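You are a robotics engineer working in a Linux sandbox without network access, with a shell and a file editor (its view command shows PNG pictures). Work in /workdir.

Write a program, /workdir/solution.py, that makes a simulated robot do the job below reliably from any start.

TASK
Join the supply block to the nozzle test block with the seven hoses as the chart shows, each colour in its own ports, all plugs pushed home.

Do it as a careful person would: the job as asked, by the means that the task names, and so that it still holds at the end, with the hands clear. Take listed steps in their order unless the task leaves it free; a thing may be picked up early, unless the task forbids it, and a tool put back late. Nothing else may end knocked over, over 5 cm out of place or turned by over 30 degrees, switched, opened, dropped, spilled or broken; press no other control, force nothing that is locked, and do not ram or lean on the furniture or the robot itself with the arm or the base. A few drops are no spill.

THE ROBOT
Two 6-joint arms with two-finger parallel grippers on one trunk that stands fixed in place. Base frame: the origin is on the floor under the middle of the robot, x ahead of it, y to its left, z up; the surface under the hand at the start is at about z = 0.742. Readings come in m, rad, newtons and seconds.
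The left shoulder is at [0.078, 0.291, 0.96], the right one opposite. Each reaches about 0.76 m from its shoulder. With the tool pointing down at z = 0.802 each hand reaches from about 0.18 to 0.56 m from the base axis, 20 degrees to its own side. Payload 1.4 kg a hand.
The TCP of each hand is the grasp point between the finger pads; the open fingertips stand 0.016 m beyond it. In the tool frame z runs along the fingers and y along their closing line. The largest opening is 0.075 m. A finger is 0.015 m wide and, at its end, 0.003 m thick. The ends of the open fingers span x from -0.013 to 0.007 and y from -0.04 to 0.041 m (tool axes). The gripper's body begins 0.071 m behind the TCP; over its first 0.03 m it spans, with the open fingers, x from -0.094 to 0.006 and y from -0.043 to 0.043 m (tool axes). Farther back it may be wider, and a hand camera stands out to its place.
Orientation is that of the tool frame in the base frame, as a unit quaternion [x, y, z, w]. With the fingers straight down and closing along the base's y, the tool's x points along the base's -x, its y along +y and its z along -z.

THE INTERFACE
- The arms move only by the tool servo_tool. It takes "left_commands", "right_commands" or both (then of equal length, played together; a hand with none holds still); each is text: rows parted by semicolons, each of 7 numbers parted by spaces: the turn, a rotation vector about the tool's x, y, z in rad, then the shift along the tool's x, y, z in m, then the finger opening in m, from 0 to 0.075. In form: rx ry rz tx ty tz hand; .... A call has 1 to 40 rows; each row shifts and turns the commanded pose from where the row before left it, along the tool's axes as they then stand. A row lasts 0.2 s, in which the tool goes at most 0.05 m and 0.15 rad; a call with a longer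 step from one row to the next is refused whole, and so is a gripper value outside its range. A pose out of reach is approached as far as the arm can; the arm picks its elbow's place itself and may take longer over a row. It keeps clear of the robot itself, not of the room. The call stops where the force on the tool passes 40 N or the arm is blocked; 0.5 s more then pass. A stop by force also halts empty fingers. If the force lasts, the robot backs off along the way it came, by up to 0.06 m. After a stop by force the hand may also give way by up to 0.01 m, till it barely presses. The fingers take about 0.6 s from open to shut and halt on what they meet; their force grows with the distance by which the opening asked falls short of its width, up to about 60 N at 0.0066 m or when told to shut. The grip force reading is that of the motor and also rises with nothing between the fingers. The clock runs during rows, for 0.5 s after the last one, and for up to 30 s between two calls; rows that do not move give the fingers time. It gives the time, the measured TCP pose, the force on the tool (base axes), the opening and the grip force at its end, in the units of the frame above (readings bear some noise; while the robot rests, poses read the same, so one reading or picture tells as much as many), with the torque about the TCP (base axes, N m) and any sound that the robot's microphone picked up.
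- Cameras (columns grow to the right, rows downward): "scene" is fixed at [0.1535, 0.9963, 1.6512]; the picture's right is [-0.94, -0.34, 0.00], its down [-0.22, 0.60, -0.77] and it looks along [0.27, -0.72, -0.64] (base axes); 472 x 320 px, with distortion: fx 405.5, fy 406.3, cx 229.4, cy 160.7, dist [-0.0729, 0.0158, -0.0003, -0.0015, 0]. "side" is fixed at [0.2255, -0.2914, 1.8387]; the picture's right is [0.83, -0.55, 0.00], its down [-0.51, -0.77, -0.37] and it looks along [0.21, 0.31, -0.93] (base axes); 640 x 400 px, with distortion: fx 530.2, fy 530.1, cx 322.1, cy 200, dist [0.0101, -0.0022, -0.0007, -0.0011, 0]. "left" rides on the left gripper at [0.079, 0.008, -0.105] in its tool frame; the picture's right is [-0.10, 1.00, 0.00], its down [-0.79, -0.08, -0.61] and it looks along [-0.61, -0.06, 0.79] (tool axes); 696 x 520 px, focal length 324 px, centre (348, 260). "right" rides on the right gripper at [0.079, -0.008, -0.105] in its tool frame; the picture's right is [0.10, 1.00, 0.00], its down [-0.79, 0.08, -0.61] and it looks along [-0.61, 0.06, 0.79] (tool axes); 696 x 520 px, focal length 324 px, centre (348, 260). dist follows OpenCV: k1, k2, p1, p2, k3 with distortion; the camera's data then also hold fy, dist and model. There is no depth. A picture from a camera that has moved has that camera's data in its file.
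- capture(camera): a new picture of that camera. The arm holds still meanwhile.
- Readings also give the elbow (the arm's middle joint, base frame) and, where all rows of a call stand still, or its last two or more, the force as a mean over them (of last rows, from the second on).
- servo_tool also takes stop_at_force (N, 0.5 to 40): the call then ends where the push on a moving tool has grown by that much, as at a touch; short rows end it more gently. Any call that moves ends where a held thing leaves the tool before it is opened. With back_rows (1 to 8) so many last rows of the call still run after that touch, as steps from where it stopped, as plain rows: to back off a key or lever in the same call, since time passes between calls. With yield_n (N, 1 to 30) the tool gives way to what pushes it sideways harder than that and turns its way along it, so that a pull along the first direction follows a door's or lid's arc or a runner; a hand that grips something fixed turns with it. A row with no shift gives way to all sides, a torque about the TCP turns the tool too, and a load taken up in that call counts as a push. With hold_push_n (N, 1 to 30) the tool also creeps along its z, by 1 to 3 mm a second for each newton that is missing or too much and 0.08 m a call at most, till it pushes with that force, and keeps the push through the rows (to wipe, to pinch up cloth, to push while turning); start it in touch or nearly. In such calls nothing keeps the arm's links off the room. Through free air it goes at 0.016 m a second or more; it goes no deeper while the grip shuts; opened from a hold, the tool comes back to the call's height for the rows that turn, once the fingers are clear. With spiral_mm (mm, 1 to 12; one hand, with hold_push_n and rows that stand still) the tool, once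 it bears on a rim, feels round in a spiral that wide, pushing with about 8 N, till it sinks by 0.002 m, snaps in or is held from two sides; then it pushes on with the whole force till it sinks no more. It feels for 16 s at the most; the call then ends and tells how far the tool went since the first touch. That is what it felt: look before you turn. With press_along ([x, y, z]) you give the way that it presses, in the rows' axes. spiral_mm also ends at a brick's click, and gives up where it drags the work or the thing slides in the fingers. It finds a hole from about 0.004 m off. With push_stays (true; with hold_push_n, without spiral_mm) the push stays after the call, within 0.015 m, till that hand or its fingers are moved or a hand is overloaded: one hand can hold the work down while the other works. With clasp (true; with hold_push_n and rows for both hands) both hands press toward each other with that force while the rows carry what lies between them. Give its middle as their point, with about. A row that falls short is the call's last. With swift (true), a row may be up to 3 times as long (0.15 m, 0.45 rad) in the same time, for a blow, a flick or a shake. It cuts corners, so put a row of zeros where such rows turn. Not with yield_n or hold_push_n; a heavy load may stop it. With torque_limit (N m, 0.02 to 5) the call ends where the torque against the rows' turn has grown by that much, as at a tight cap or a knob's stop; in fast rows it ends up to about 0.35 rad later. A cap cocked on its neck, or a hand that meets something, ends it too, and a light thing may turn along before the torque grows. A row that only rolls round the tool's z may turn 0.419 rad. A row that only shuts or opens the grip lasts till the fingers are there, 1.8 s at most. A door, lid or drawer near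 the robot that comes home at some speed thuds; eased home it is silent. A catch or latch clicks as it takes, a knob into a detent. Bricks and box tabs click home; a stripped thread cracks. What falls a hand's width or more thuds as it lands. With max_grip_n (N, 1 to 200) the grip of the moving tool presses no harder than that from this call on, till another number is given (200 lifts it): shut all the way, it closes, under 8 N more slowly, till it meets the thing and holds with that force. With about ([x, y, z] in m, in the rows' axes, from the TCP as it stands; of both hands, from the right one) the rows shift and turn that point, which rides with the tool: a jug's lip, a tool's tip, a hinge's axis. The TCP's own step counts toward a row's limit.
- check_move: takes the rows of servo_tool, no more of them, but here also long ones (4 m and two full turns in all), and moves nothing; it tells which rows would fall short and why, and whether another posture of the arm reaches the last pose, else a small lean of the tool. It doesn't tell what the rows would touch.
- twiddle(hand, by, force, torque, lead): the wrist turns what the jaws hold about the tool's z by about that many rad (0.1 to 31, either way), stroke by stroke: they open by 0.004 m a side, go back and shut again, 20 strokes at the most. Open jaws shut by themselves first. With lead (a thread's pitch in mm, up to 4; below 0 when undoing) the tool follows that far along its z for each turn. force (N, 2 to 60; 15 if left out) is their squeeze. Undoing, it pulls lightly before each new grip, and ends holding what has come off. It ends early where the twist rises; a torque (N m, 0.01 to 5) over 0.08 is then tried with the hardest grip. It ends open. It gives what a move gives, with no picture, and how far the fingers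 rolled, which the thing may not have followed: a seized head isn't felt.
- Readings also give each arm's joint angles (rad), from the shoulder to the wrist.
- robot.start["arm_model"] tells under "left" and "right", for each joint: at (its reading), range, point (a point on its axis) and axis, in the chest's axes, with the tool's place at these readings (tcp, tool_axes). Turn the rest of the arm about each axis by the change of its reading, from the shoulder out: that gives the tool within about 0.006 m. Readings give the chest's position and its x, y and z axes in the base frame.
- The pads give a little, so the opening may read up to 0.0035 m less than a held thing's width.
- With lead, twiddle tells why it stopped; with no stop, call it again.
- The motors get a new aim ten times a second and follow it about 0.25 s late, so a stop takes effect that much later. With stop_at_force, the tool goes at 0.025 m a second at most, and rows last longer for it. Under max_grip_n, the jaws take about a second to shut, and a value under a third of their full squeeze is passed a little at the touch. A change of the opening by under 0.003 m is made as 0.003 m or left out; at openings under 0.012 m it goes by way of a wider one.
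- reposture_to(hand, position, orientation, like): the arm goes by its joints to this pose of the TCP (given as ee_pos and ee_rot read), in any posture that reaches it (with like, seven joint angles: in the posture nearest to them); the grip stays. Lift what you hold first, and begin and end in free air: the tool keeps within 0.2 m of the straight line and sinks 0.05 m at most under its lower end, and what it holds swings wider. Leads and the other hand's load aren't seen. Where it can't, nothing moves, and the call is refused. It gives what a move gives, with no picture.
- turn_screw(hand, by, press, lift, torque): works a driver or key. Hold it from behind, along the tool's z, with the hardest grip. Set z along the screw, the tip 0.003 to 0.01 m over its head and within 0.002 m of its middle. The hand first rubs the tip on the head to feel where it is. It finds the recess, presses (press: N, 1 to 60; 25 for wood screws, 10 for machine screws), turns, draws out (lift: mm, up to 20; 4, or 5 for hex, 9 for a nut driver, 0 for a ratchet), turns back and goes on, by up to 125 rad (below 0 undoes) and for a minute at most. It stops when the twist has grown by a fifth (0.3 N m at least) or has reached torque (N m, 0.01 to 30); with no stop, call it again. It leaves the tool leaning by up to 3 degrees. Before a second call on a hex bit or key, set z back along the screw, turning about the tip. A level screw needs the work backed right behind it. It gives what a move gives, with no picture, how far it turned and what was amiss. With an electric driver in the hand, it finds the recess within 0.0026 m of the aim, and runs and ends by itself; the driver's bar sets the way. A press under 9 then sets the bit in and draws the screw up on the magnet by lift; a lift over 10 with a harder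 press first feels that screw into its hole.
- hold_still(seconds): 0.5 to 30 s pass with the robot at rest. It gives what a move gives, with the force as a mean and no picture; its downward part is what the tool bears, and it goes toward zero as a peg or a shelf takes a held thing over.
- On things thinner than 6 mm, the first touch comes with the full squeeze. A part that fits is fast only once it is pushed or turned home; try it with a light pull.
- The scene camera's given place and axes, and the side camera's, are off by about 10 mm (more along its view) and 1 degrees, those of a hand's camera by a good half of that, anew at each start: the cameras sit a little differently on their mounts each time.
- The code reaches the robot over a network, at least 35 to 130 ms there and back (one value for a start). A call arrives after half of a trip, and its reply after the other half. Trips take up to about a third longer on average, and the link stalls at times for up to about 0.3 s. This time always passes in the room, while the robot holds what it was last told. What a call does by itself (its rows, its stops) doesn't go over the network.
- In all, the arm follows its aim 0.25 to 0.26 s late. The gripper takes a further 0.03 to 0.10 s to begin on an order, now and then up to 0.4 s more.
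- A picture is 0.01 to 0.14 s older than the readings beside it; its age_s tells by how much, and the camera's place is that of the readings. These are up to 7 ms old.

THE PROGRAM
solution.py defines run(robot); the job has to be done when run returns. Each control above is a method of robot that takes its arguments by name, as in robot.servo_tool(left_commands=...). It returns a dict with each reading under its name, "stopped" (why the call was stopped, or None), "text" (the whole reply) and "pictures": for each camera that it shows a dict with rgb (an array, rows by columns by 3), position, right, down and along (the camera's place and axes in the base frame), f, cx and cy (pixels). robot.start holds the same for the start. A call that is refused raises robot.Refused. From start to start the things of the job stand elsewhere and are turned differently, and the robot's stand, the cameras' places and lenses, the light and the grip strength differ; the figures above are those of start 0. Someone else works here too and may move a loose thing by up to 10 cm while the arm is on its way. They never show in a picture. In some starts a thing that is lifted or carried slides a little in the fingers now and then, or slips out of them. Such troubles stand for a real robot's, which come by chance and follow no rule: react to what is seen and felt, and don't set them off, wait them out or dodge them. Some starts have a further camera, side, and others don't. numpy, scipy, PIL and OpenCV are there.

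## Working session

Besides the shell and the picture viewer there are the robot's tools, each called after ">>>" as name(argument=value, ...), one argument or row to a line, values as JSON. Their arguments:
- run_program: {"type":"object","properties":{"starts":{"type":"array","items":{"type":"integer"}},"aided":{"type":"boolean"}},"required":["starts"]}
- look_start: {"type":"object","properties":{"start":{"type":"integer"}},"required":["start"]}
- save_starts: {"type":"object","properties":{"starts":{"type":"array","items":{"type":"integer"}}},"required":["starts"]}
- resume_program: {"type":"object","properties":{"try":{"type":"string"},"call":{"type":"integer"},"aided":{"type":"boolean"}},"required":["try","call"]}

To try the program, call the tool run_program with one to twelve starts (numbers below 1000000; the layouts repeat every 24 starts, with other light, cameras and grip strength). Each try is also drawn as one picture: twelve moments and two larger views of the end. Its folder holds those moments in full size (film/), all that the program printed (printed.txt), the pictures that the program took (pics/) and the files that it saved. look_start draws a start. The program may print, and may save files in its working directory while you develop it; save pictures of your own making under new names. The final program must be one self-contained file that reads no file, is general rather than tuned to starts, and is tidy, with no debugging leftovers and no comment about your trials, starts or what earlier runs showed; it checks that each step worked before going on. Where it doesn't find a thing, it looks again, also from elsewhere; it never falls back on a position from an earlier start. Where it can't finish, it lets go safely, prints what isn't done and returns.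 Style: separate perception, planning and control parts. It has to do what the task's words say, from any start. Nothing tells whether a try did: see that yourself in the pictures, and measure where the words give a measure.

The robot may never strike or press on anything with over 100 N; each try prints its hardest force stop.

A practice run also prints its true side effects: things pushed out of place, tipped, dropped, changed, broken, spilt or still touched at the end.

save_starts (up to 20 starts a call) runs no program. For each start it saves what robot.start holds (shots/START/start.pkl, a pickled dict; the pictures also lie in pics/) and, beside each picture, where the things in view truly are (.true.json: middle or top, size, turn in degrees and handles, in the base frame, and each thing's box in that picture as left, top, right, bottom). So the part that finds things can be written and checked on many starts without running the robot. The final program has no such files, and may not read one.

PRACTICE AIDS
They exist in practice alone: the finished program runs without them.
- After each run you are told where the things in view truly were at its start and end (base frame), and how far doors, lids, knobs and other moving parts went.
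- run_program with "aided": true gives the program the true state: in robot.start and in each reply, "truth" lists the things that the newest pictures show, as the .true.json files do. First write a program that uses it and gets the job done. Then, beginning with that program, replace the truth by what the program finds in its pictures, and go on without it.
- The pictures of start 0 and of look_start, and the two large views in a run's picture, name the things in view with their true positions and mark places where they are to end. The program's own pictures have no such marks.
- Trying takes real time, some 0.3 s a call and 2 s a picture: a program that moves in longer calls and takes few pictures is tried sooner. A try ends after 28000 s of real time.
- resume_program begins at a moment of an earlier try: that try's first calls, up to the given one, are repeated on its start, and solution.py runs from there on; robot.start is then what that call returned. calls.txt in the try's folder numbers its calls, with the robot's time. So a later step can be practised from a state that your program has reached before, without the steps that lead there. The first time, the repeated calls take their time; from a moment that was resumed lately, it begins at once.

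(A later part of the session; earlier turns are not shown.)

```bash
cd /workdir; cat src/a_model.py src/b_ports.py
```

```text
"""Joins the supply block to the nozzle test block with seven hoses.

The hand cameras first survey the fourteen ports, which also calibrates both arms. Then, hose by
hose, one hand picks up a plug, the other takes the dangling plug, and each in turn sets its plug
on its port, watched by both cameras, and pushes it in till it snaps.
"""
from dataclasses import dataclass, field
from functools import cached_property
from itertools import combinations, product

import cv2
import numpy as np
from scipy.optimize import least_squares
from scipy.spatial import cKDTree
from scipy.spatial.transform import Rotation

# ======================================================================================
# The job and its parts
# ======================================================================================

# Each hand serves the block on its own side. Ports are listed from the robot outward.
PORT_NAMES = {
    "left": ["ARGON", "WARM", "COLD", "P4", "P3", "P2", "P1"],
    "right": ["OUT", "IN", "GAS", "N4", "N3", "N2", "N1"],
}
# The hose chart, with the farthest ports first.
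CHART = {
    "yellow": {"left": "P2", "right": "N1"},
    "white": {"left": "P1", "right": "N2"},
    "black": {"left": "P4", "right": "N3"},
    "orange": {"left": "P3", "right": "N4"},
    "green": {"left": "ARGON", "right": "GAS"},
    "blue": {"left": "COLD", "right": "IN"},
    "red": {"left": "WARM", "right": "OUT"},
}
PORT_PITCH = 0.036
ROW_GAP = 0.124
TABLE_Z = 0.740
BLOCK_TOP = 0.774
BARREL_RADIUS = 0.007
TIP_REACH = 0.021  # from a plug's middle to the tip of its pin
SEATED_RISE = 0.013  # from a port to the middle of a plug that is home in it
UP = np.array([0.0, 0.0, 1.0])


class Setback(Exception):
    """A step did not work."""


# ======================================================================================
# Geometry and the robot's build
# ======================================================================================

HANDS = ("left", "right")
SIDE = {"left": 1.0, "right": -1.0}
OTHER = {"left": "right", "right": "left"}
JOINT_LOW = np.array([-2.583, -1.535, 0.45, -1.535, 0.035, -2.059])
JOINT_HIGH = np.array([3.019, 2.059, 3.054, 1.535, 3.106, 2.059])
STIFFNESS = np.array([80.0, 80.0, 80.0, 10.0, 10.0, 10.0])  # N m / rad
STICTION = np.array([0.0035, 0.007, 0.003, 0.0055, 0.0055, 0.003])  # rad of lag by friction
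WIDE_OPEN = 0.075
FINGERTIPS = np.array([[0.0065, -0.0393, 0.0155], [0.0065, 0.0393, 0.0155]])  # when wide open
FOCAL = 324.1
CENTRE = np.array([347.5, 259.5])
PICTURE_SIZE = np.array([696, 520])


def unit(v):
    return v / np.maximum(np.linalg.norm(v, axis=-1, keepdims=True), 1e-9)


def turn(axis, angle):
    """Rotation matrices about the coordinate axis of that index."""
    i, j = (axis + 1) % 3, (axis + 2) % 3
    matrix = np.zeros(np.shape(angle) + (3, 3))
    matrix[..., axis, axis] = 1.0
    matrix[..., i, i] = matrix[..., j, j] = np.cos(angle)
    matrix[..., j, i] = np.sin(angle)
    matrix[..., i, j] = -matrix[..., j, i]
    return matrix


def rotation(vector):
    return Rotation.from_rotvec(vector).as_matrix()


def swing_to(start, goal):
    """The least rotation that takes one unit vector to another."""
    return rotation(unit(np.cross(start, goal)) * np.arccos(np.clip(start @ goal, -1, 1)))


def degrees_between(first, second):
    return np.degrees(np.arccos(np.clip((unit(first) * unit(second)).sum(axis=-1), -1, 1)))


def grid(*values):
    """All combinations of the values, as one flat array for each."""
    return [part.ravel() for part in np.meshgrid(*values, indexing="ij")]


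def frame(axes, origin):
    matrix = np.zeros(np.shape(axes)[:-2] + (4, 4))
    matrix[..., :3, :3] = axes
    matrix[..., :3, 3] = origin
    matrix[..., 3, 3] = 1.0
    return matrix


def shifted(pose, offset):
    return frame(pose[..., :3, :3], pose[..., :3, 3] + offset)


def apply(pose, points):
    """Points carried along by one pose, or by each of several."""
    origin = pose[..., None, :3, 3] if np.ndim(points) > 1 else pose[..., :3, 3]
    return np.asarray(points) @ np.swapaxes(pose[..., :3, :3], -1, -2) + origin


def attitude(heading, tilt):
    """Tool axes with the fingers pointing down, then tilted up toward the heading (degrees)."""
    return turn(2, np.radians(heading)) @ turn(1, np.pi - np.radians(tilt))


CAMERA_MOUNT = {
    "left": frame(rotation([-0.4957, -0.5463, 1.602]), [0.0797, 0.0078, -0.1042]),
    "right": frame(rotation([-0.534, -0.4835, 1.4157]), [0.0794, -0.008, -0.1046]),
}


def gripper_solids(opening):
    """The corners of both fingers and of the gripper's body, in the tool frame."""
    finger = np.array([[7.5, 0, 16], [3, 0, 16], [-13, 0, 2], [-90, 0, -66], [7.5, 0, -68],
                       [7.5, 2.6, 16], [3, 2.6, 16], [4, 31, -68], [-90, 10, -68]]) / 1000
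    finger[:, 1] += opening / 2
    body = np.array(list(product([-0.094, 0.007], [-0.045, 0.045], [-0.065, -0.11])))
    return [finger, finger * [1, -1, 1], body]


def shoulder(hand):
    return np.array([0.06, 0.3 * SIDE[hand], 0.96])


def forward(hand, q):
    """The tool's pose for joint angles q (..., 6)."""
    side = SIDE[hand]
    axes, place = turn(2, -side * q[..., 0]), shoulder(hand)
    place = place + axes @ [0.02, 0.0, 0.0]
    for joint, link in ((1, [0.0, 0.0, 0.264]), (2, [-0.06, 0.0, 0.245]), (3, [0.0, 0.0, 0.0739])):
        axes = axes @ turn(1, q[..., joint])
        place = place + axes @ link
    axes = axes @ turn(0, side * (np.pi / 2 - q[..., 4])) @ turn(2, -side * q[..., 5])
    return frame(axes, place + axes @ [0.044, 0.0, 0.1664])


def inverse(hand, pose):
    """The joint angles for tool poses (..., 4, 4); NaN where out of reach."""
    side, axes = SIDE[hand], pose[..., :3, :3]
    wrist = pose[..., :3, 3] - axes @ [0.044, 0.0, 0.1664] - shoulder(hand)
    yaw = np.arctan2(wrist[..., 1], wrist[..., 0])
    local = turn(2, -yaw) @ axes
    pitch = np.arctan2(local[..., 0, 2], local[..., 2, 2]) % (2 * np.pi)
    swing = np.arcsin(np.clip(local[..., 1, 2], -1, 1))
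    roll = np.arctan2(local[..., 1, 0], local[..., 1, 1])
    out = np.hypot(wrist[..., 0], wrist[..., 1]) - 0.02 - 0.0739 * np.sin(pitch)
    up = wrist[..., 2] - 0.0739 * np.cos(pitch)
    upper, lower = 0.264, np.hypot(0.245, 0.06)
    with np.errstate(invalid="ignore"):
        bend = np.arccos((out**2 + up**2 - upper**2 - lower**2) / (2 * upper * lower))
    lift = np.arctan2(out, up) - np.arctan2(lower * np.sin(bend), upper + lower * np.cos(bend))
    elbow = bend + np.arctan2(0.06, 0.245)
    return np.stack([-side * yaw, lift, elbow, pitch - lift - elbow,
                     np.pi / 2 + side * swing, -side * roll], axis=-1)


def joint_room(q):
    """How far the tightest joint is from its limit; negative where out of reach."""
    return np.nan_to_num(np.minimum(q - JOINT_LOW, JOINT_HIGH - q).min(axis=-1), nan=-1.0)


def levers(hand, q, point):
    """How fast a point of the tool rises with each joint angle (m / rad)."""
    nudged = q[..., None, :] + 1e-6 * np.eye(7, 6)
    height = (forward(hand, nudged) @ np.append(point, 1.0))[..., 2]
    return (height[..., :6] - height[..., 6:]) / 1e-6


# ======================================================================================
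# Perception: pictures, ports and calibration
# ======================================================================================

def pixels(local):
    """Where points given in a camera's frame appear in its picture."""
    return local[..., :2] / np.maximum(local[..., 2:], 1e-3) * FOCAL + CENTRE


def sample(image, uv, interpolation=cv2.INTER_LINEAR):
    """The image's values at pixels (..., 2); zero outside it."""
    flat = np.clip(uv.reshape(-1, 2), -9, 9999).astype(np.float32)
    block = np.pad(flat, ((0, 512 - len(flat) % 512), (0, 0))).reshape(-1, 512, 2)
    values = cv2.remap(image, block, None, interpolation).reshape(-1, *image.shape[2:])
    return values[:len(flat)].reshape(uv.shape[:-1] + image.shape[2:])


# Shares of red, green and blue, and how far they may be off.
PAINTS = {
    "white": ([0.345, 0.337, 0.318], 0.06),
    "black": ([0.338, 0.333, 0.329], 0.07),
    "yellow": ([0.495, 0.410, 0.095], 0.085),
    "orange": ([0.595, 0.300, 0.105], 0.085),
    "red": ([0.680, 0.165, 0.155], 0.12),
    "green": ([0.215, 0.530, 0.255], 0.14),
    "blue": ([0.170, 0.285, 0.545], 0.16),
    "brass": ([0.515, 0.375, 0.110], 0.10),
}


@dataclass
class Picture:
    """A hand camera's picture, with the joint readings and the camera's pose."""

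    hand: str
    rgb: np.ndarray
    joints: np.ndarray
    camera: np.ndarray
    grey: np.ndarray  # how the supply block's top looks to this camera
    blinds: list  # convex things that block the view, as corners in the camera's frame
    paints: dict = field(default_factory=dict)

    def local(self, points):
        return (np.asarray(points) - self.camera[:3, 3]) @ self.camera[:3, :3]

    def project(self, points):
        return pixels(self.local(points))

    def rays(self, uv):
        flat = (uv - CENTRE) / FOCAL
        return unit(np.concatenate([flat, np.ones_like(flat[..., :1])], -1) @ self.camera[:3, :3].T)

    def on_level(self, uv, z):
        """Where the rays through these pixels meet the level z."""
        rays = self.rays(uv)
        reach = (z - self.camera[2, 3]) / np.minimum(rays[..., 2:], -1e-3)
        return self.camera[:3, 3] + rays * reach

    def hide(self, corners):
        """Adds a blind, and drops what was worked out without it."""
        self.blinds, self.paints = self.blinds + [corners], {}
        for name in ("free", "edges", "soft_edges"):
            vars(self).pop(name, None)

    def shows(self, points):
        return sample(self.free, self.project(points)) > 0.5

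    @cached_property
    def free(self):
        """1 where no gripper blocks the view."""
        mask = np.ones(self.rgb.shape[:2], np.float32)
        for corners in self.blinds:
            if corners[:, 2].min() > 0.01:
                cv2.fillConvexPoly(mask, cv2.convexHull((8 * pixels(corners)).astype(np.int32)), 0, shift=3)
        return cv2.erode(mask, np.ones((3, 3)))

    @cached_property
    def yellowness(self):
        rgb = self.rgb.astype(np.float32) + 60
        return (rgb[..., 0] + rgb[..., 1] - 2 * rgb[..., 2]) / rgb.sum(axis=2)

    def paint(self, name):
        """How much each pixel looks like that paint, from 0 to 1."""
        if name not in self.paints:
            shade = (cv2.GaussianBlur(self.rgb.astype(np.float32), (0, 0), 0.8) + 1) / np.float32(self.grey)
            total = shade @ np.ones(3, np.float32)
            shares, slack = PAINTS[name]
            off = (shade / total[..., None] - np.float32(shares))**2 @ np.ones(3, np.float32) / slack**2
            brightness = {"white": (total - 0.9) / 1.8, "black": (2.1 - total) / 0.9}.get(name, 1.0)
            self.paints[name] = (np.exp(-off**2) * np.clip(brightness, 0, 1) * self.free).astype(np.float32)
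        return self.paints[name]

    @cached_property
    def edges(self):
        """Edges as the cosine and sine of twice their direction, faint ones almost like strong ones."""
        smooth = cv2.GaussianBlur(np.sqrt(self.rgb / np.float32(self.grey) + 0.03), (0, 0), 0.6)
        dx, dy = (cv2.Scharr(smooth, cv2.CV_32F, *order, scale=1 / 32) for order in ((1, 0), (0, 1)))
        xx, yy, xy = (part @ np.ones(3, np.float32) for part in (dx * dx, dy * dy, dx * dy))
        strongest = cv2.GaussianBlur(cv2.dilate(xx + yy, np.ones((5, 5))), (0, 0), 0.8)
        return np.dstack([yy - xx, -2 * xy]) * (self.free / (strongest + 0.022**2))[..., None]

    @cached_property
    def soft_edges(self):
        return 2 * cv2.GaussianBlur(self.edges, (0, 0), 1.5)


def ring_shape(x, y):
    """1 on a port's brass hexagon, else 0."""
    size = np.maximum(abs(y), 0.866 * abs(x) + 0.5 * abs(y))
    return ((size > 0.0043) & (size < 0.0078)).astype(np.float32)


def match_peaks(image, template, least):
    """Sub-pixel places (of the template's corner) where it matches, the best first."""
    score = cv2.matchTemplate(image, template, cv2.TM_CCOEFF_NORMED)
    contrast = cv2.matchTemplate(image, template, cv2.TM_CCOEFF) / (template.var() * template.size)
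    good = (score == cv2.dilate(score, np.ones((5, 5)))) & (score > least) & (contrast > 0.075)
    peaks = []
    for row, col in sorted(np.argwhere(good[1:-1, 1:-1]) + 1, key=lambda at: -score[tuple(at)]):
        before, at, after = np.array([score[row, col - 1:col + 2], score[row - 1:row + 2, col]]).T
        peaks.append([col, row] + 0.5 * (before - after) / (before - 2 * at + after - 1e-9))
    return peaks


def find_rings(picture):
    """All that looks like a port at the level of the blocks' tops."""
    step, corner = 0.001, np.array([0.15, -0.35, BLOCK_TOP])
    y, x = np.mgrid[:700, :650] * step
    uv = picture.project(corner + np.dstack([x, y, 0 * x])).astype(np.float32)
    plan = cv2.remap(picture.yellowness, uv, None, cv2.INTER_LINEAR)
    y, x = np.mgrid[-12:13, -12:13] * step
    peaks = match_peaks(plan, cv2.GaussianBlur(ring_shape(x, y), (0, 0), 1.4), 0.62)
    return np.array([corner + step * np.append(peak + 12, 0) for peak in peaks]).reshape(-1, 3)


def find_row(picture):
    """A row of seven evenly spaced ports, from near to far, and the hand whose block it is on."""
    rings = find_rings(picture)[:40]
    for first, last in combinations(rings, 2):
        if abs(np.linalg.norm(last - first) / (6 * PORT_PITCH) - 1) < 0.18:
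            gaps = np.linalg.norm(np.linspace(first, last, 7)[:, None] - rings, axis=2)
            if gaps.min(axis=1).max() < 0.005:
                row = np.array(sorted(rings[gaps.argmin(axis=1)], key=lambda ring: ring[0]))
                shade = np.median(sample(picture.rgb, picture.project((row[1:] + row[:-1]) / 2)))
                return row, "left" if shade > 0.85 * np.median(picture.rgb[:200]) else "right"
    return None, None


def port_pixels(picture, port, radius):
    """Where a port shows within that many pixels of where it is expected."""
    centre = picture.project(port)
    rim = picture.project(port + turn(2, np.arange(8) * np.pi / 4) @ [0.0125, 0.0, 0.0])
    half = np.ceil(abs(rim - centre).max(axis=0)).astype(int) + 1
    low = np.maximum(np.round(centre).astype(int) - half - radius, 0)
    high = np.minimum(np.round(centre).astype(int) + half + radius + 1, PICTURE_SIZE)
    if half.max() > 80 or (high - low < 2 * half + 3).any():
        return []
    fine = np.meshgrid(*[centre[k] - half[k] + (np.arange(6 * half[k] + 3) - 1) / 3 for k in (0, 1)])
    offset = picture.on_level(np.dstack(fine), BLOCK_TOP) - port
    template = cv2.resize(ring_shape(offset[..., 0], offset[..., 1]), tuple(2 * half + 1),
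                          interpolation=cv2.INTER_AREA)
    if template.sum() < 12:
        return []
    window = picture.yellowness[low[1]:high[1], low[0]:high[0]]
    peaks = match_peaks(window, cv2.GaussianBlur(template, (0, 0), 0.8), 0.78)
    return [low + half + peak for peak in peaks]


def sight_ports(picture, ports, radius):
    """The indices and pixels of the ports that show, all displaced in much the same way."""
    found = [(k, uv) for k, port in enumerate(ports) for uv in port_pixels(picture, port, radius)]
    if not found:
        return np.zeros(0, int), np.zeros((0, 2))
    index, uv = (np.array(column) for column in zip(*found))
    moves = uv - picture.project(ports[index])
    slack = 2.5 + 0.2 * radius
    gaps = np.linalg.norm(moves[:, None] - moves, axis=2)
    votes = np.maximum(1 - (gaps / slack)**2, 0).sum(axis=1) - np.linalg.norm(moves, axis=1) / radius
    agreeing = gaps[votes.argmax()] < slack
    return index[agreeing], uv[agreeing]


def find_fingertips(pictures):
    """The pixels of the open fingertips: the tops of what stays dark in all the pictures."""
    low, high, zoom = np.array([200, 170]), np.array([500, 300]), 4
    grey = np.mean([p.rgb[low[1]:high[1], low[0]:high[0]] for p in pictures], axis=(0, 3))
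    level = 0.55 * np.percentile(grey[-15:], 15) + 0.45 * np.median(grey)
    dark = cv2.resize(grey, None, fx=zoom, fy=zoom, interpolation=cv2.INTER_CUBIC) < level
    _, labels, stats, _ = cv2.connectedComponentsWithStats(
        cv2.morphologyEx(dark.astype(np.uint8), cv2.MORPH_OPEN, np.ones((9, 9))))
    tips = []
    for label in 1 + np.argsort(-stats[1:, cv2.CC_STAT_AREA])[:2]:
        top = np.argwhere(labels == label)[:30 * zoom**2, ::-1]
        tips.append(low + (top.mean(axis=0) + 0.5) / zoom - [0.5, 2.7])
    return np.array(sorted(tips, key=lambda tip: tip[0]))


def find_grey(pictures, ports):
    """How the supply block's top looks, midway between its ports."""
    shades = []
    for picture in pictures:
        index, uv = sight_ports(picture, ports[:7], 8)
        between = ((uv[1:] + uv[:-1]) / 2)[np.diff(index) == 1]
        shades.extend(sample(picture.rgb, between))
    if not shades:
        raise Setback("the supply block is not in sight")
    return np.median(shades, axis=0)


class Calibration:
    """The places of the ports, and where hands and cameras truly are for given joint readings.

    Each arm's unknowns: joint offsets (6), joint sag under its own weight (6), the shift and tilt
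    of its shoulder (6), and the turn and shift of its camera on the mount (6).
    """

    USUAL = np.array([0.0, -0.012, 0.005, 0.0, 0.0, 0.0, 0.0, -0.038, -0.01, -0.04, 0.0, 0.0,
                      0.0, -0.012, 0.0, 0.0, 0.0, -0.002, 0.0, 0.0, 0.0, 0.0, 0.0, 0.0])
    SPREAD = np.array([0.01, 0.01, 0.012, 0.05, 0.04, 0.04, 1e-3, 0.015, 0.015, 0.02, 0.02, 1e-3,
                       0.005, 0.007, 1e-3, 0.012, 0.005, 0.004, 0.008, 0.008, 0.008, 0.004, 0.004, 0.007])
    WEIGHT_AT = np.array([-0.04, 0.0, -0.11])

    def __init__(self, row, side):
        """Starts from the row of ports on one side."""
        yaw = np.arctan2(*(row[-1] - row[0])[1::-1])
        across = turn(2, yaw)[:2, 1] * ROW_GAP / 2
        self.rows = np.array([[*(row[3, :2] + (SIDE[hand] - SIDE[side]) * across), yaw] for hand in HANDS])
        self.arms = {hand: self.USUAL.copy() for hand in HANDS}
        self.sightings = {hand: [] for hand in HANDS}
        self.fingertips = {}
        self.grey = {hand: np.full(3, 150.0) for hand in HANDS}

    @property
    def ports(self):
        """The supply block's seven ports, then the nozzle block's."""
        steps = np.arange(-3, 4)[:, None] * PORT_PITCH
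        return np.vstack([[x, y, BLOCK_TOP] + steps * [np.cos(yaw), np.sin(yaw), 0.0]
                          for x, y, yaw in self.rows])

    def port(self, hand, name):
        return self.ports[7 * HANDS.index(hand) + PORT_NAMES[hand].index(name)]

    def mount(self, hand):
        return CAMERA_MOUNT[hand] @ frame(rotation(self.arms[hand][18:21]), self.arms[hand][21:])

    def _stand(self, hand):
        tilt = rotation(self.arms[hand][12:15])
        return frame(tilt, shoulder(hand) - tilt @ shoulder(hand) + self.arms[hand][15:18])

    def _error(self, hand, q):
        return self.arms[hand][:6] + self.arms[hand][6:12] * levers(hand, q, self.WEIGHT_AT)

    def tool(self, hand, q):
        return self._stand(hand) @ forward(hand, q + self._error(hand, q))

    def camera(self, hand, q):
        return self.tool(hand, q) @ self.mount(hand)

    def joints(self, hand, pose):
        """The joint readings at which the tool truly has this pose."""
        true = inverse(hand, np.linalg.inv(self._stand(hand)) @ pose)
        return true - self._error(hand, true - self.arms[hand][:6])

    def picture(self, hand, rgb, q, opening):
        blinds = [apply(np.linalg.inv(self.mount(hand)), solid) for solid in gripper_solids(opening)]
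        return Picture(hand, rgb, q, self.camera(hand, q), self.grey[hand], blinds)

    def add(self, picture, index, uv):
        self.sightings[picture.hand].append((picture.joints, index, uv))

    def misfits(self, hand):
        """For each of the hand's pictures, how far off the ports are foreseen (pixels)."""
        if not self.sightings[hand]:
            return []
        ports = self.ports
        views = np.linalg.inv(self.camera(hand, np.array([q for q, _, _ in self.sightings[hand]])))
        return [pixels(apply(view, ports[index])) - uv
                for view, (_, index, uv) in zip(views, self.sightings[hand])]

    def _residuals(self, unknowns):
        self.rows = unknowns[:6].reshape(2, 3)
        self.arms = dict(zip(HANDS, unknowns[6:].reshape(2, 24)))
        parts = []
        for hand in HANDS:
            parts.append((self.arms[hand] - self.USUAL) / self.SPREAD)
            # Noise in the joint readings shifts a picture as a whole.
            for misfit in self.misfits(hand):
                common = misfit.mean(axis=0)
                parts += [common / 0.9, (misfit - common).ravel() / 0.35]
            if hand in self.fingertips:
                foreseen = pixels(apply(np.linalg.inv(self.mount(hand)), FINGERTIPS))
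                parts.append((foreseen - self.fingertips[hand]).ravel() / 0.6)
        return np.concatenate(parts)

    def solve(self):
        start = np.concatenate([self.rows.ravel(), *self.arms.values()])
        scale = np.concatenate([np.full(6, 0.02), self.SPREAD, self.SPREAD])
        rough = least_squares(self._residuals, start, x_scale=scale, max_nfev=3).x
        self._residuals(least_squares(self._residuals, rough, x_scale=scale, loss="soft_l1",
                                      f_scale=2.0, max_nfev=4).x)
```

```bash
cd /workdir; cat src/c_plugs.py src/e_control.py
```

```text
# ======================================================================================
# Perception: plugs
# ======================================================================================

@dataclass
class Plug:
    """A plug's middle, the direction of its pin, and how well it matched the pictures."""

    centre: np.ndarray
    axis: np.ndarray
    score: float = 0.0

    @property
    def tip(self):
        return self.centre + TIP_REACH * self.axis

    def moved(self, pose):
        return Plug(apply(pose, self.centre), pose[:3, :3] @ self.axis, self.score)


@dataclass
class Belief:
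    """Where a plug is expected, with the spreads of its middle and its axis along given axes."""

    plug: Plug
    centre_spread: object
    axis_spread: object
    axes: np.ndarray = field(default_factory=lambda: np.eye(3))

    def doubt(self, centres, axes):
        off = np.hstack([(centres - self.plug.centre) @ self.axes / self.centre_spread,
                         (axes - self.plug.axis) @ self.axes / self.axis_spread])
        return 0.03 * (np.sqrt(1 + 0.5 * off**2) - 1).sum(axis=1)


def plug_outline():
    """Points on a plug's outline, their tangents and their weights.

    The coordinates run along the plug, across it in the picture, and across it in depth.
    """
    marks = [(20.8, 0, 0, 0, 1, 0, 1.0)]
    for side in (-1, 1):
        marks += [(along, 7 * side, 0, 1, 0, 0, 1.0) for along in np.linspace(-9.5, 8.5, 7)]
        marks += [(along, 2.55 * side, 0, 1, 0, 0, 0.8) for along in (13.5, 15.5, 17.5)]
        marks += [(along, (5.6 + 0.1 * along) * side, 0, 1, 0.1 * side, 0, 0.8) for along in (-15, -17, -19.5)]
        for (along, radius), angle in product(((11, 5.9), (-12.8, -5.6)), (0.45, 0.75, 1.05)):
            across, deep = radius * np.sin(side * angle), radius * np.cos(angle)
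            marks.append((along, across, deep, 0, deep, -across, 1.0))
    marks = np.array(marks)
    return marks[:, :3] / 1000, unit(marks[:, 3:6]) / 1000, marks[:, 6] / marks[:, 6].sum()


OUTLINE, OUTLINE_TANGENTS, OUTLINE_WEIGHTS = plug_outline()
ON_BARREL = np.array(list(product((-7, -2.5, 2.5, 7.5), (-4.6, 0, 4.6), [0]))) / 1000
BY_BARREL = np.array(list(product((-7, 0, 7, 17), (-10, 10), [0]))) / 1000
ON_FERRULE = np.array(list(product((-15.5, -18), (-2.2, 2.2), [0]))) / 1000


def plug_match(picture, colour, centres, axes, sharp):
    """How well plugs at these places match the picture: by outline, paint and brass ferrule."""
    centres, axes = picture.local(centres), axes @ picture.camera[:3, :3]
    across = unit(np.cross(axes, centres))
    deep = np.cross(across, axes)
    deep *= -np.sign((deep * centres).sum(axis=1) * (axes * centres).sum(axis=1))[:, None]
    basis = np.stack([axes, across, deep], axis=1)

    def seen(points):
        return pixels(centres[:, None] + points @ basis)

    uv = seen(OUTLINE)
    du, dv = np.moveaxis(seen(OUTLINE + OUTLINE_TANGENTS) - uv, -1, 0)
    edge = sample(picture.edges, uv, cv2.INTER_CUBIC) if sharp else sample(picture.soft_edges, uv)
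    along = (edge[..., 0] * (du**2 - dv**2) + edge[..., 1] * 2 * du * dv) / (du**2 + dv**2 + 1e-9)
    paint = picture.paint(colour)
    return (0.6 * along @ OUTLINE_WEIGHTS + 0.28 * sample(paint, seen(ON_BARREL)).mean(axis=1)
            - 0.12 * sample(paint, seen(BY_BARREL)).mean(axis=1)
            + 0.12 * sample(picture.paint("brass"), seen(ON_FERRULE)).mean(axis=1))


def is_painted(picture, colour, plug):
    along = plug.centre + np.linspace(-0.007, 0.007, 5)[:, None] * plug.axis
    return sample(picture.paint(colour), picture.project(along)).mean() > 0.45


def square_to(axis):
    """Two unit vectors square to the axis and to each other."""
    first = unit(np.cross(axis, np.eye(3)[np.argmin(abs(axis))]))
    return np.array([first, np.cross(axis, first)])


def fit_plug(pictures, colour, guess, belief, discord=0.002):
    """Refines a guess in one or two pictures; their lines of sight may pass that far apart."""
    rays = [unit(guess.centre - picture.camera[:3, 3]) for picture in pictures]
    apart = unit(np.cross(rays[0], rays[-1]))
    moves = np.vstack([0.0015 * square_to(rays[0]), 0.004 * rays[0]])
    leans = 0.12 * square_to(guess.axis)

    def rate(steps, sharp):
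        centres, axes = guess.centre + steps[:, :3] @ moves, unit(guess.axis + steps[:, 3:5] @ leans)
        matches = [plug_match(picture, colour, centres + k * discord * steps[:, 5:] * apart, axes, sharp)
                   for k, picture in enumerate(pictures)]
        return centres, axes, np.mean(matches, axis=0) - belief.doubt(centres, axes) - 0.005 * steps[:, 5]**2

    random = np.random.default_rng(0)
    mean, scatter = np.zeros(6), np.eye(6)
    for step in range(22):
        trials = random.standard_normal((160, 6)) @ np.linalg.cholesky(scatter).T
        best = trials[np.argsort(-rate(mean + trials, step > 4)[2])[:20]]
        mean, scatter = mean + best.mean(axis=0), 0.35 * scatter + 0.65 * best.T @ best / len(best)
    return Plug(*(part[0] for part in rate(mean[None], True)))


def search_plugs(picture, colour, centres, axes, belief, count=5):
    """The best plugs in one picture near these middles and directions, the best first."""
    centres = centres[sample(picture.paint(colour), picture.project(centres)) > 0.1]
    centres, axes = np.repeat(centres, len(axes), axis=0), np.tile(axes, (len(centres), 1))
    promise = sum(weight * sample(picture.paint(paint), picture.project(centres + along * axes))
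                  for paint, along, weight in ((colour, 0.007, 1), (colour, -0.006, 1), ("brass", -0.017, 2)))
    kept = np.argsort(-promise)[:6000]
    centres, axes = centres[kept], axes[kept]
    scores = plug_match(picture, colour, centres, axes, False) - belief.doubt(centres, axes)
    tips = unit(picture.local(centres + TIP_REACH * axes))
    plugs = []
    while len(plugs) < count and scores.max(initial=0) > 0.15:
        best = scores.argmax()
        plugs.append(fit_plug([picture], colour, Plug(centres[best], axes[best]), belief))
        distance = np.linalg.norm(picture.local(centres[best]))
        scores[np.linalg.norm(tips - tips[best], axis=1) * distance < 0.012] = 0
    distinct = []
    for plug in sorted(plugs, key=lambda plug: -plug.score):
        if all(np.linalg.norm(plug.centre - other.centre) > 0.012 for other in distinct):
            distinct.append(plug)
    return distinct


def lying_plugs(picture, colour, level):
    """The plugs of that colour that lie on about that level."""
    x, y = np.mgrid[0.1:0.8:0.002, -0.45:0.45:0.002].reshape(2, -1)
    centres = np.column_stack([x, y, np.full_like(x, level + BARREL_RADIUS)])
    belief = Belief(Plug(centres[0], np.zeros(3)), [np.inf, np.inf, 0.003], [np.inf, np.inf, 0.06])
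    return search_plugs(picture, colour, centres, turn(2, np.arange(24) * np.pi / 12)[:, :, 0], belief)


def plugs_near(picture, colour, belief):
    """The plugs of that colour that one picture shows about where one is expected."""
    sight = belief.plug.centre - picture.camera[:3, 3]
    reach, lean = 2.5 * np.max(belief.centre_spread), 2.0 * np.max(belief.axis_spread)

    def disc(radius, step):
        grid = np.mgrid[-60:61, -60:61].reshape(2, -1).T * step
        return grid[np.linalg.norm(grid, axis=1) <= radius]

    rays = sight + disc(reach, np.clip(reach / 12, 0.001, 0.0025)) @ square_to(unit(sight))
    scales = [scale for scale in 1.12**np.arange(-4, 5) if abs(scale - 1) * np.linalg.norm(sight) <= reach]
    centres = picture.camera[:3, 3] + np.vstack([scale * rays for scale in scales])
    axes = rotation(disc(lean, max(0.15, lean / 4.2)) @ square_to(belief.plug.axis)) @ belief.plug.axis
    return search_plugs(picture, colour, centres, axes, belief, count=4)


def locate_plug(pictures, colour, belief, discord):
    """The plug that fits both pictures best; failing that, the one that the first shows clearly."""
    first, second = (plugs_near(picture, colour, belief) for picture in pictures)
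    eyes = np.array([picture.camera[:3, 3] for picture in pictures])
    guesses = []
    for pair in product(first, second):
        rays = np.array([plug.centre for plug in pair]) - eyes
        scales = np.linalg.lstsq(rays.T * [1, -1], eyes[1] - eyes[0], rcond=None)[0]
        ends = eyes + scales[:, None] * rays
        if np.linalg.norm(ends[0] - ends[1]) < 0.002 + 3 * discord and abs(scales - 1).max() < 0.15:
            # Each picture tells little of how the plug leans along its line of sight.
            normals = unit(np.cross(rays, [plug.axis for plug in pair]))
            axis = np.linalg.solve(normals.T @ normals + 0.03 * np.eye(3), pair[0].axis + pair[1].axis)
            guesses.append(Plug(ends[0], unit(axis), pair[0].score + pair[1].score))
    guesses = sorted(guesses, key=lambda plug: -plug.score)[:2] + first[:1]
    fits = [fit_plug(pictures, colour, guess, belief, discord) for guess in guesses]
    fits += [Plug(plug.centre, plug.axis, 0.7 * plug.score) for plug in first[:1]]
    return max(fits, key=lambda plug: plug.score, default=Plug(belief.plug.centre, belief.plug.axis))


def seated_plug(port):
    return Plug(port + SEATED_RISE * UP, -UP)


def anchor(picture, ports, seated, near):
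    """Corrects the camera's pose by the open ports and the seated plugs, above all near a point."""
    rings = np.delete(ports, list(seated), axis=0)
    index, uv = sight_ports(picture, rings, 9)
    marks = [(rings[k], pixel, 0.3) for k, pixel in zip(index, uv) if picture.shows(rings[k])]
    for k, colour in seated.items():
        plug = seated_plug(ports[k])
        if np.linalg.norm(ports[k] - near) < 2.5 * PORT_PITCH and picture.shows(plug.centre):
            sight = unit(plug.centre - picture.camera[:3, 3])
            belief = Belief(plug, [0.003, 0.003, 0.0005], 0.005, np.vstack([square_to(sight), sight]).T)
            found = fit_plug([picture], colour, plug, belief)
            if found.score > 0.4:
                marks.append((plug.centre, picture.project(found.centre), 0.6))
    if marks:
        points, uv, noise = (np.array(column) for column in zip(*marks))
        noise = noise * (1 + np.linalg.norm(points - near, axis=1) / 0.08)
        local = picture.local(points)

        def change(x):
            return frame(rotation(0.006 * x[:3]), 0.0015 * x[3:])

        def residuals(x):
            return np.append((pixels(apply(change(x), local)) - uv) / noise[:, None], x)

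        best = least_squares(residuals, np.zeros(6), loss="soft_l1").x
        picture.camera = picture.camera @ np.linalg.inv(change(best))
    return len(marks)


# ======================================================================================
# Control
# ======================================================================================

class Arms:
    """Both arms, commanded in joint angles."""

    ROW_SHIFT, ROW_TURN, CALL_ROWS = 0.048, 0.145, 40
    SHAKE = np.array([2.4, -2.0, 1.6, -1.3, 1.0, 0.0])

    def __init__(self, robot):
        self.robot = robot
        self.reply = robot.start
        self.aim = {hand: self.joints(hand) for hand in HANDS}
        self.opening = {hand: WIDE_OPEN for hand in HANDS}
        self.heard = ""

    def joints(self, hand):
        """The joint readings, averaged with those that the tool's pose reading implies."""
        read = np.delete(self.reply[hand + "_joint angles"], 2)
        axes = Rotation.from_quat(self.reply[hand + "_ee_rot"]).as_matrix()
        implied = inverse(hand, frame(axes, self.reply[hand + "_ee_pos"]))
        return 0.7 * implied + 0.3 * read if abs(implied - read).max() < 0.02 else read

    def width(self, hand):
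        return self.reply[hand + "_grip_width"]

    def force(self, hand):
        return np.array(self.reply[hand + "_wrist_force"])

    @staticmethod
    def _steps(hand, path):
        poses = forward(hand, path)
        steps = np.linalg.inv(poses[:-1]) @ poses[1:]
        return np.hstack([Rotation.from_matrix(steps[:, :3, :3]).as_rotvec(), steps[:, :3, 3]])

    def rows_needed(self, hand, path):
        """For each step of a joint path, the share of a longest row that it takes."""
        steps = self._steps(hand, path)
        return np.maximum(np.linalg.norm(steps[:, :3], axis=1) / self.ROW_TURN,
                          np.linalg.norm(steps[:, 3:], axis=1) / self.ROW_SHIFT)

    def play(self, paths):
        """Runs equally long joint paths, a row for each point. Tells whether they ran to the end."""
        paths = {hand: np.vstack([self.aim[hand], path]) for hand, path in paths.items()}
        if not all(np.isfinite(path).all() for path in paths.values()):
            raise Setback("a pose is out of reach")
        while True:
            need = np.max([self.rows_needed(hand, path) for hand, path in paths.items()], axis=0)
            long = np.flatnonzero(need > 1.0)
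            if not long.size:
                break
            paths = {hand: np.insert(path, long + 1, (path[long] + path[long + 1]) / 2, axis=0)
                     for hand, path in paths.items()}
        self.heard = ""
        for first in range(0, len(need), self.CALL_ROWS):
            parts = {hand: path[first:first + self.CALL_ROWS + 1] for hand, path in paths.items()}
            self.reply = self.robot.servo_tool(**{
                hand + "_commands": ";".join(" ".join(f"{v:.6f}" for v in (*step, self.opening[hand]))
                                             for step in self._steps(hand, part))
                for hand, part in parts.items()})
            self.heard += str(self.reply.get("heard", ""))
            for hand, part in parts.items():
                self.aim[hand] = self.joints(hand) if self.reply["stopped"] else part[-1]
            if self.reply["stopped"]:
                return False
        return True

    def must_play(self, paths):
        if not self.play(paths):
            raise Setback(f"the arm was stopped ({self.reply['stopped']})")

    def glide(self, paths, pace, settle=()):
        """Follows joint paths with a gentle start and end, at that share of the top speed.

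        The hands to settle then sway about their goals ever less, which frees the joints of friction.
        """
        effort = np.max([self.rows_needed(hand, path) for hand, path in paths.items()], axis=0)
        marks = np.append(0, np.cumsum(effort + 1e-6))
        share = np.linspace(0, 1, int(np.ceil(marks[-1] / pace)) + 1)[1:]
        wanted = marks[-1] * (share - 0.08 * np.sin(2 * np.pi * share))
        rows = {hand: np.column_stack([np.interp(wanted, marks, angles) for angles in path.T])
                for hand, path in paths.items()}
        if settle:
            rows = {hand: np.vstack([path, path[-1] + (hand in settle) * np.outer(self.SHAKE, STICTION)])
                    for hand, path in rows.items()}
        self.must_play(rows)

    def trust_readings(self, hand):
        """Takes the settled hand's readings for what it is commanded."""
        self.aim[hand] = self.joints(hand)

    def grip(self, hand, opening):
        self.opening[hand] = opening
        self.play({hand: [self.aim[hand]]})

    def wait(self, seconds):
        self.reply = self.robot.hold_still(seconds=seconds)

    def capture(self, hand):
        return np.asarray(self.robot.capture(camera=hand)["pictures"][hand]["rgb"], dtype=np.uint8)
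```

```bash
cd /workdir; cat src/d_plan.py
```

```text
# ======================================================================================
# Planning
# ======================================================================================

GRIP_POINT = np.array([0.0022, 0.0, 0.0105])  # where a plug's middle is to be in the tool frame
# Degrees from the fingers to the pin for plugging in. With less the gripper's body is in the
# hose's way, with more its camera meets the table.
GRIP_ANGLE = 54.0
HOVER = 0.013  # of a pin over its port


def grip_angle(grip):
    return np.degrees(np.arctan2(grip.axis[0], grip.axis[2]))


def grasp_poses(plug, angles, directions):
    """Tool poses that hold the plug at these grip angles, the fingers coming in these directions."""
    angles = np.radians(angles)[..., None]
    ahead = unit(directions - (directions @ plug.axis)[..., None] * plug.axis) * np.sign(angles)
    x = np.sin(angles) * plug.axis - np.cos(angles) * ahead
    z = np.cos(angles) * plug.axis + np.sin(angles) * ahead
    axes = np.stack([x, np.cross(z, x), z], axis=-1)
    return frame(axes, plug.centre - axes @ GRIP_POINT)


def upright_pose(grip, heading, tip):
    """The tool pose at that heading in which the held plug points straight down, its tip there."""
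    axes = attitude(0.0, grip_angle(grip))
    axes = turn(2, np.radians(heading)) @ swing_to(axes @ grip.axis, -UP) @ axes
    return frame(axes, tip - axes @ grip.tip)


def dangle(poses, grip):
    """Where the free plug hangs when the other is held in the air."""
    leaving = -poses[..., :3, :3] @ grip.axis
    slope, slopes = np.degrees(np.arcsin(leaving[..., 2:])), [-90, -45, 0, 45, 90]
    out = np.interp(slope, slopes, [0.0, 0.07, 0.12, 0.145, 0.15])
    down = np.interp(slope, slopes, [0.3, 0.275, 0.23, 0.18, 0.133])
    return apply(poses, grip.centre) + out * unit(leaving * [1, 1, 0]) - down * UP


def hand_spheres(opening):
    """Spheres that cover the fingers, the gripper's body, the wrist and the camera."""
    shares = np.array([(i, j, 8 - i - j) for i in range(9) for j in range(9 - i)]) / 8
    outer = np.vstack([shares @ [[5, 2.6, 16], [7.5, 31, -68], [-90, 10, -66]], [-13, 4, 2]]) / 1000
    finger = np.vstack([outer, outer * [1, 0, 1]]) + [0.0, max(opening, 2 * BARREL_RADIUS) / 2, 0.0]
    body = np.column_stack(grid(np.linspace(-0.094, 0.007, 5), np.linspace(-0.045, 0.045, 5), [-0.071, -0.1]))
    rest = np.array([[0.086, 0, -0.114, 0.015], [0.045, 0, -0.115, 0.008],
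                     [-0.044, 0, -0.125, 0.035], [-0.044, 0, -0.166, 0.042]])
    points = np.vstack([finger, finger * [1, -1, 1], body, rest[:, :3]])
    return points, np.append(np.zeros(len(points) - len(rest)), rest[:, 3])


def hands_gap(pose, opening, other_poses, other_opening):
    """The room between one hand and the other in each of its poses."""
    (points, radii), (others, other_radii) = hand_spheres(opening), hand_spheres(other_opening)
    points, others = apply(pose, points), apply(other_poses, others)
    gaps = cKDTree(points).query(others, distance_upper_bound=0.1)[0]
    for point, radius in zip(points[radii > 0], radii[radii > 0]):
        gaps = np.minimum(gaps, np.linalg.norm(others - point, axis=-1) - radius)
    return (gaps - other_radii).min(axis=-1)


def box_distance(points, boxes):
    """The distance to the nearest of some boxes; negative inside one."""
    least = np.inf
    for low, high in boxes:
        beyond = np.maximum(np.array(low) - points, points - np.array(high))
        least = np.minimum(least, np.linalg.norm(np.maximum(beyond, 0), axis=-1)
                           + np.minimum(beyond.max(axis=-1), 0))
    return least


def shortfall(value, wanted):
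    return np.maximum(wanted - value, 0)


@dataclass
class Grasp:
    hand: str
    plug: Plug
    pose: np.ndarray
    opening: float
    cost: float


class Planner:
    """Chooses poses and ways that the arms reach and that keep clear of the things around."""

    # From the middle of the ports: the blocks, the cones behind them, the chart, the next bench.
    BENCH = [([-0.13, 0.042, 0], [0.13, 0.126, BLOCK_TOP]), ([-0.13, -0.126, 0], [0.13, -0.042, BLOCK_TOP]),
             ([0.145, 0.054, 0], [0.21, 0.114, 0.82]), ([0.145, -0.114, 0], [0.21, -0.054, 0.82]),
             ([0.22, -0.24, 0], [0.6, 0.2, 0.86]), ([0.26, -0.24, 0], [0.6, 0.24, 1.05]),
             ([0.04, 0.32, 0], [0.26, 0.5, 0.88]), ([-0.1, 0.36, 0], [0.6, 0.9, 0.82])]
    # In the base frame: the table, and the robot's own plate and mast.
    FIXED = [([0.1, -1, 0], [1.2, 1, TABLE_Z]), ([-0.1, -0.46, 0.79], [0.162, 0.46, 0.862]),
             ([-0.1, -0.04, 0], [0.01, 0.04, 2])]

    def __init__(self, calibration):
        self.calibration = calibration
        self.arches = {}

    @property
    def bench(self):
        x, y, yaw = self.calibration.rows.mean(axis=0)
        return frame(turn(2, yaw), [x, y, 0.0])

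    def add_arch(self, colour):
        """Notes that this hose now stands in an arch between its ports."""
        left, right = (self.calibration.port(hand, CHART[colour][hand]) for hand in HANDS)
        angle = np.linspace(0, np.pi, 30)[:, None]
        bow = (left + right + (left - right) * np.cos(angle)) / 2 + (0.034 + 0.098 * np.sin(angle)) * UP
        self.arches[colour] = np.vstack([bow] + [end + rise * UP for end in (left, right) for rise in (0.008, 0.02)])

    def room(self, points):
        """The distance from points to the nearest thing that must not be touched."""
        bench = self.bench
        room = np.minimum(box_distance((points - bench[:3, 3]) @ bench[:3, :3], self.BENCH),
                          box_distance(points, self.FIXED))
        if self.arches:
            hoses = cKDTree(np.vstack(list(self.arches.values())))
            room = np.minimum(room, hoses.query(points, distance_upper_bound=0.08)[0] - BARREL_RADIUS)
        return room

    def clearance(self, poses, opening):
        points, radii = hand_spheres(opening)
        return (self.room(apply(poses, points)) - radii).min(axis=-1)

    def reach(self, hand, poses):
        return joint_room(self.calibration.joints(hand, poses))

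    def grasp_lying(self, hand, plug):
        """The best way to take up a lying plug; better if it can then be plugged in as it is held."""
        angles, rolls, skews = grid([GRIP_ANGLE + 3, 68, 80, 92, 105, -75, -90, -105],
                                    np.radians(np.arange(-24, 25, 8)), np.radians(np.arange(-16, 17, 8)))
        poses = grasp_poses(plug, angles, rotation(rolls[:, None] * plug.axis) @ -UP)
        # The closing fingers turn a plug that lies a little askew between them.
        poses = frame(turn(2, skews), plug.centre - turn(2, skews) @ plug.centre) @ poses
        reach = np.minimum(self.reach(hand, poses), self.reach(hand, shifted(poses, 0.06 * UP)))
        cost = (1.0 * (angles != GRIP_ANGLE + 3) + 1.0 * (angles < 0) + 0.004 * abs(abs(angles) - 75)
                + 4 * rolls**2 + 4 * skews**2 + 3 * shortfall(reach, 0.15) + 100 * (reach < 0.03))
        grasps = []
        for opening, risk in ((0.028, 0.0), (0.022, 0.3)):
            tight = shortfall(self.clearance(shifted(poses, 0.006 * UP), opening), 0.004)
            total = cost + risk * (1 + 5 * abs(skews)) + 400 * tight
            grasps.append(Grasp(hand, plug, poses[total.argmin()], opening, total.min()))
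        return min(grasps, key=lambda grasp: grasp.cost)

    def grasp_hanging(self, hand, plug, holder_pose, angle):
        """The pose in which to take a plug that hangs from the other hand, facing that hand."""
        headings = np.arange(-110.0, -19.0, 4.0)
        poses = grasp_poses(plug, np.array(angle), turn(2, np.radians(SIDE[hand] * headings))[:, :, 0])
        cost = (0.005 * abs(headings + 98) + 10 * shortfall(self.reach(hand, poses), 0.2)
                + 100 * shortfall(self.clearance(poses, WIDE_OPEN), 0.015)
                + 100 * shortfall(hands_gap(holder_pose, 0.0, poses, WIDE_OPEN), 0.02))
        if cost.min() > 1.8:
            raise Setback("the hanging plug can't be reached")
        return poses[cost.argmin()]

    def presentation(self, hand, grip, heading=-82.0):
        """The pose from which the free plug hangs over the blocks, within the other hand's reach."""
        meeting = np.array([0.37, -0.02 * SIDE[hand], 0.975])
        tilts = np.arange(0.0, 85.0, 3.0)
        poses = frame(attitude(SIDE[hand] * heading, tilts), np.zeros(3))
        poses = shifted(poses, meeting - dangle(poses, grip))
        return poses[np.argmin(0.001 * tilts + shortfall(self.reach(hand, poses), 0.25))]

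    def hoist(self, hand, plug):
        """The pose that raises a lying hose over its own length."""
        place = (plug.centre - 0.08 * plug.axis) * [1, 1, 0] + 1.1 * UP
        out = place - shoulder(hand)
        heading, distance = np.arctan2(out[1], out[0]), np.hypot(out[0], out[1])
        tilts, distances = grid(np.arange(10.0, 61.0, 5.0), np.arange(0.25, 0.55, 0.02))
        places = shoulder(hand) + np.outer(distances, turn(2, heading)[:, 0]) + out[2] * UP
        poses = frame(attitude(np.degrees(heading), tilts), places)
        cost = 0.002 * tilts + abs(distances - distance) + 3 * shortfall(self.reach(hand, poses), 0.2)
        return poses[cost.argmin()]

    def plugging_heading(self, hand, grip, port):
        """The heading at which to plug in: from outside the block, with little load on the wrist."""
        headings = SIDE[hand] * np.arange(-125.0, -54.0, 2.5)
        poses = upright_pose(grip, headings, port)
        q = self.calibration.joints(hand, poses)
        lever = levers(hand, q, grip.tip)
        reach = np.minimum(joint_room(q), joint_room(q - 36 * lever / STIFFNESS))
        cost = (0.01 * abs(SIDE[hand] * headings + 87) + 10 * shortfall(reach, 0.15) + 100 * (reach < 0)
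                + 40 * shortfall(0.115, np.nan_to_num(abs(lever[:, 3:]).max(axis=1)))
                + 100 * shortfall(self.clearance(poses, 0.0), 0.008))
        return headings[cost.argmin()]

    def watch_pose(self, hand, port, worker_pose, holding, picture):
        """The pose from which a hand watches the other at a port, across that one's line of sight."""
        side, opening = SIDE[hand], 0.0 if holding else 0.03
        x, y, z, headings, tilts = grid(np.arange(-0.12, 0.05, 0.02), side * np.arange(0.09, 0.18, 0.02),
                                        np.arange(0.04, 0.19, 0.02), side * np.arange(-70, 1, 10),
                                        np.arange(10, 53, 7))
        poses = frame(attitude(headings, tilts), port + np.column_stack([x, y, z]))
        cameras = poses @ self.calibration.mount(hand)
        sight = port - cameras[:, :3, 3]
        around = port + np.array(list(product((-0.025, 0.025), (-0.02, 0.02), (0.0, 0.04))))
        hidden = 1 - sample(picture.free, pixels(apply(np.linalg.inv(cameras), around))).mean(axis=1)
        crossing = degrees_between(sight * [1, 1, 0], worker_pose[:3, 2] * [1, 1, 0])
        span = np.linalg.norm(poses[:, :3, 3] - worker_pose[:3, 3], axis=1)
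        cost = (4 * np.linalg.norm(sight, axis=1) + 5 * hidden + ((crossing - 138) / 25)**2
                + ((degrees_between(sight, -UP) - 65) / 30)**2
                + (degrees_between(sight, cameras[:, :3, 2]) / 75)**2
                + 10 * shortfall(self.reach(hand, poses), 0.15)
                + holding * (30 * shortfall(0.17, span) + 10 * shortfall(span, 0.12) + 0.01 * shortfall(tilts, 40)))
        best = np.argsort(cost)[:500]
        poses, sight = poses[best], unit(sight[best])
        line = port + 0.01 * UP - sight[:, None] * np.arange(0.02, 0.2, 0.008)[:, None]
        cost = (cost[best] + 100 * shortfall(self.room(line).min(axis=1), 0.011)
                + 150 * shortfall(self.clearance(poses, opening), 0.018)
                + 150 * shortfall(hands_gap(worker_pose, 0.03, poses, opening), 0.025))
        note("watch cost %.2f" % cost.min(), x[best][cost.argmin()].round(2), y[best][cost.argmin()].round(2), z[best][cost.argmin()].round(2), headings[best][cost.argmin()], tilts[best][cost.argmin()])  # dev
        return poses[cost.argmin()]

    def way(self, hand, start, goal, opening):
        """Joint angles from start to goal: straight if there is room, else in a bow."""
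        share = np.linspace(0, 1, 25)[:, None]
        first, last = forward(hand, start), forward(hand, goal)
        twist = Rotation.from_matrix(last[:3, :3] @ first[:3, :3].T).as_rotvec()
        straight = frame(rotation(share * twist) @ first[:3, :3], (1 - share) * first[:3, 3] + share * last[:3, 3])
        by_joints = forward(hand, (1 - share) * start + share * goal)
        ways = []
        for hop, poses in product((0.0, 0.02, 0.05, 0.1, 0.16), (straight, by_joints)):
            path = inverse(hand, shifted(poses, hop * np.sqrt(4 * share * (1 - share)) * UP))
            if joint_room(path).min() > -0.02 and abs(np.diff(path, axis=0)).max() < 0.3:
                room = self.clearance(self.calibration.tool(hand, path), opening)
                lack = shortfall(room, np.interp(share[:, 0], [0, 0.25, 0.75, 1],
                                                 np.minimum([room[0], 1, 1, room[-1]], 0.015)) - 0.003)
                ways.append((lack.max() + 0.05 * hop, len(ways), path))
                if not lack.any():
                    break
        if not ways:
            raise Setback("a pose is out of reach")
        return min(ways)[2]

    def ways(self, starts, goals, openings):
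        """Ways for both hands; one goes ahead of the other where they would else meet."""
        paths = {hand: self.way(hand, starts[hand], goal, openings[hand]) for hand, goal in goals.items()}
        if len(paths) == 1:
            return paths
        options = []
        for delays in ((0, 0), (0, 10), (10, 0), (0, 24), (24, 0)):
            timed = {hand: np.pad(paths[hand], ((delay, max(delays) - delay), (0, 0)), "edge")
                     for hand, delay in zip(HANDS, delays)}
            left, right = (self.calibration.tool(hand, timed[hand]) for hand in HANDS)
            gap = min(hands_gap(one, openings["left"], other, openings["right"])
                      for one, other in zip(left[1:-1:2], right[1:-1:2]))
            options.append((-gap, len(options), timed))
            if gap > 0.015:
                break
        if len(options) > 1: note("gaps", np.array([-o[0] for o in options]))  # dev
        return min(options)[2]


def view_pose(hand, target, heading, tilt, distance):
    """A tool pose whose camera has the target in the free part of its picture, as far as in reach."""
    axes, slope = attitude(SIDE[hand] * heading, tilt), np.radians(74 - tilt)
    camera = target - distance * turn(2, np.radians(SIDE[hand] * heading)) @ [np.cos(slope), 0, -np.sin(slope)]
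    pose = frame(axes, camera - axes @ CAMERA_MOUNT[hand][:3, 3])
    x, y, lifts = grid(np.arange(-0.14, 0.15, 0.02), np.arange(-0.14, 0.15, 0.02), np.radians([0, 6, 12, 18]))
    poses = shifted(pose @ frame(turn(1, -lifts), np.zeros(3)), np.column_stack([x, y, 0 * x]))
    cost = np.hypot(x, y) + 0.4 * lifts + 3 * shortfall(joint_room(inverse(hand, poses)), 0.25)
    return poses[cost.argmin()]
```

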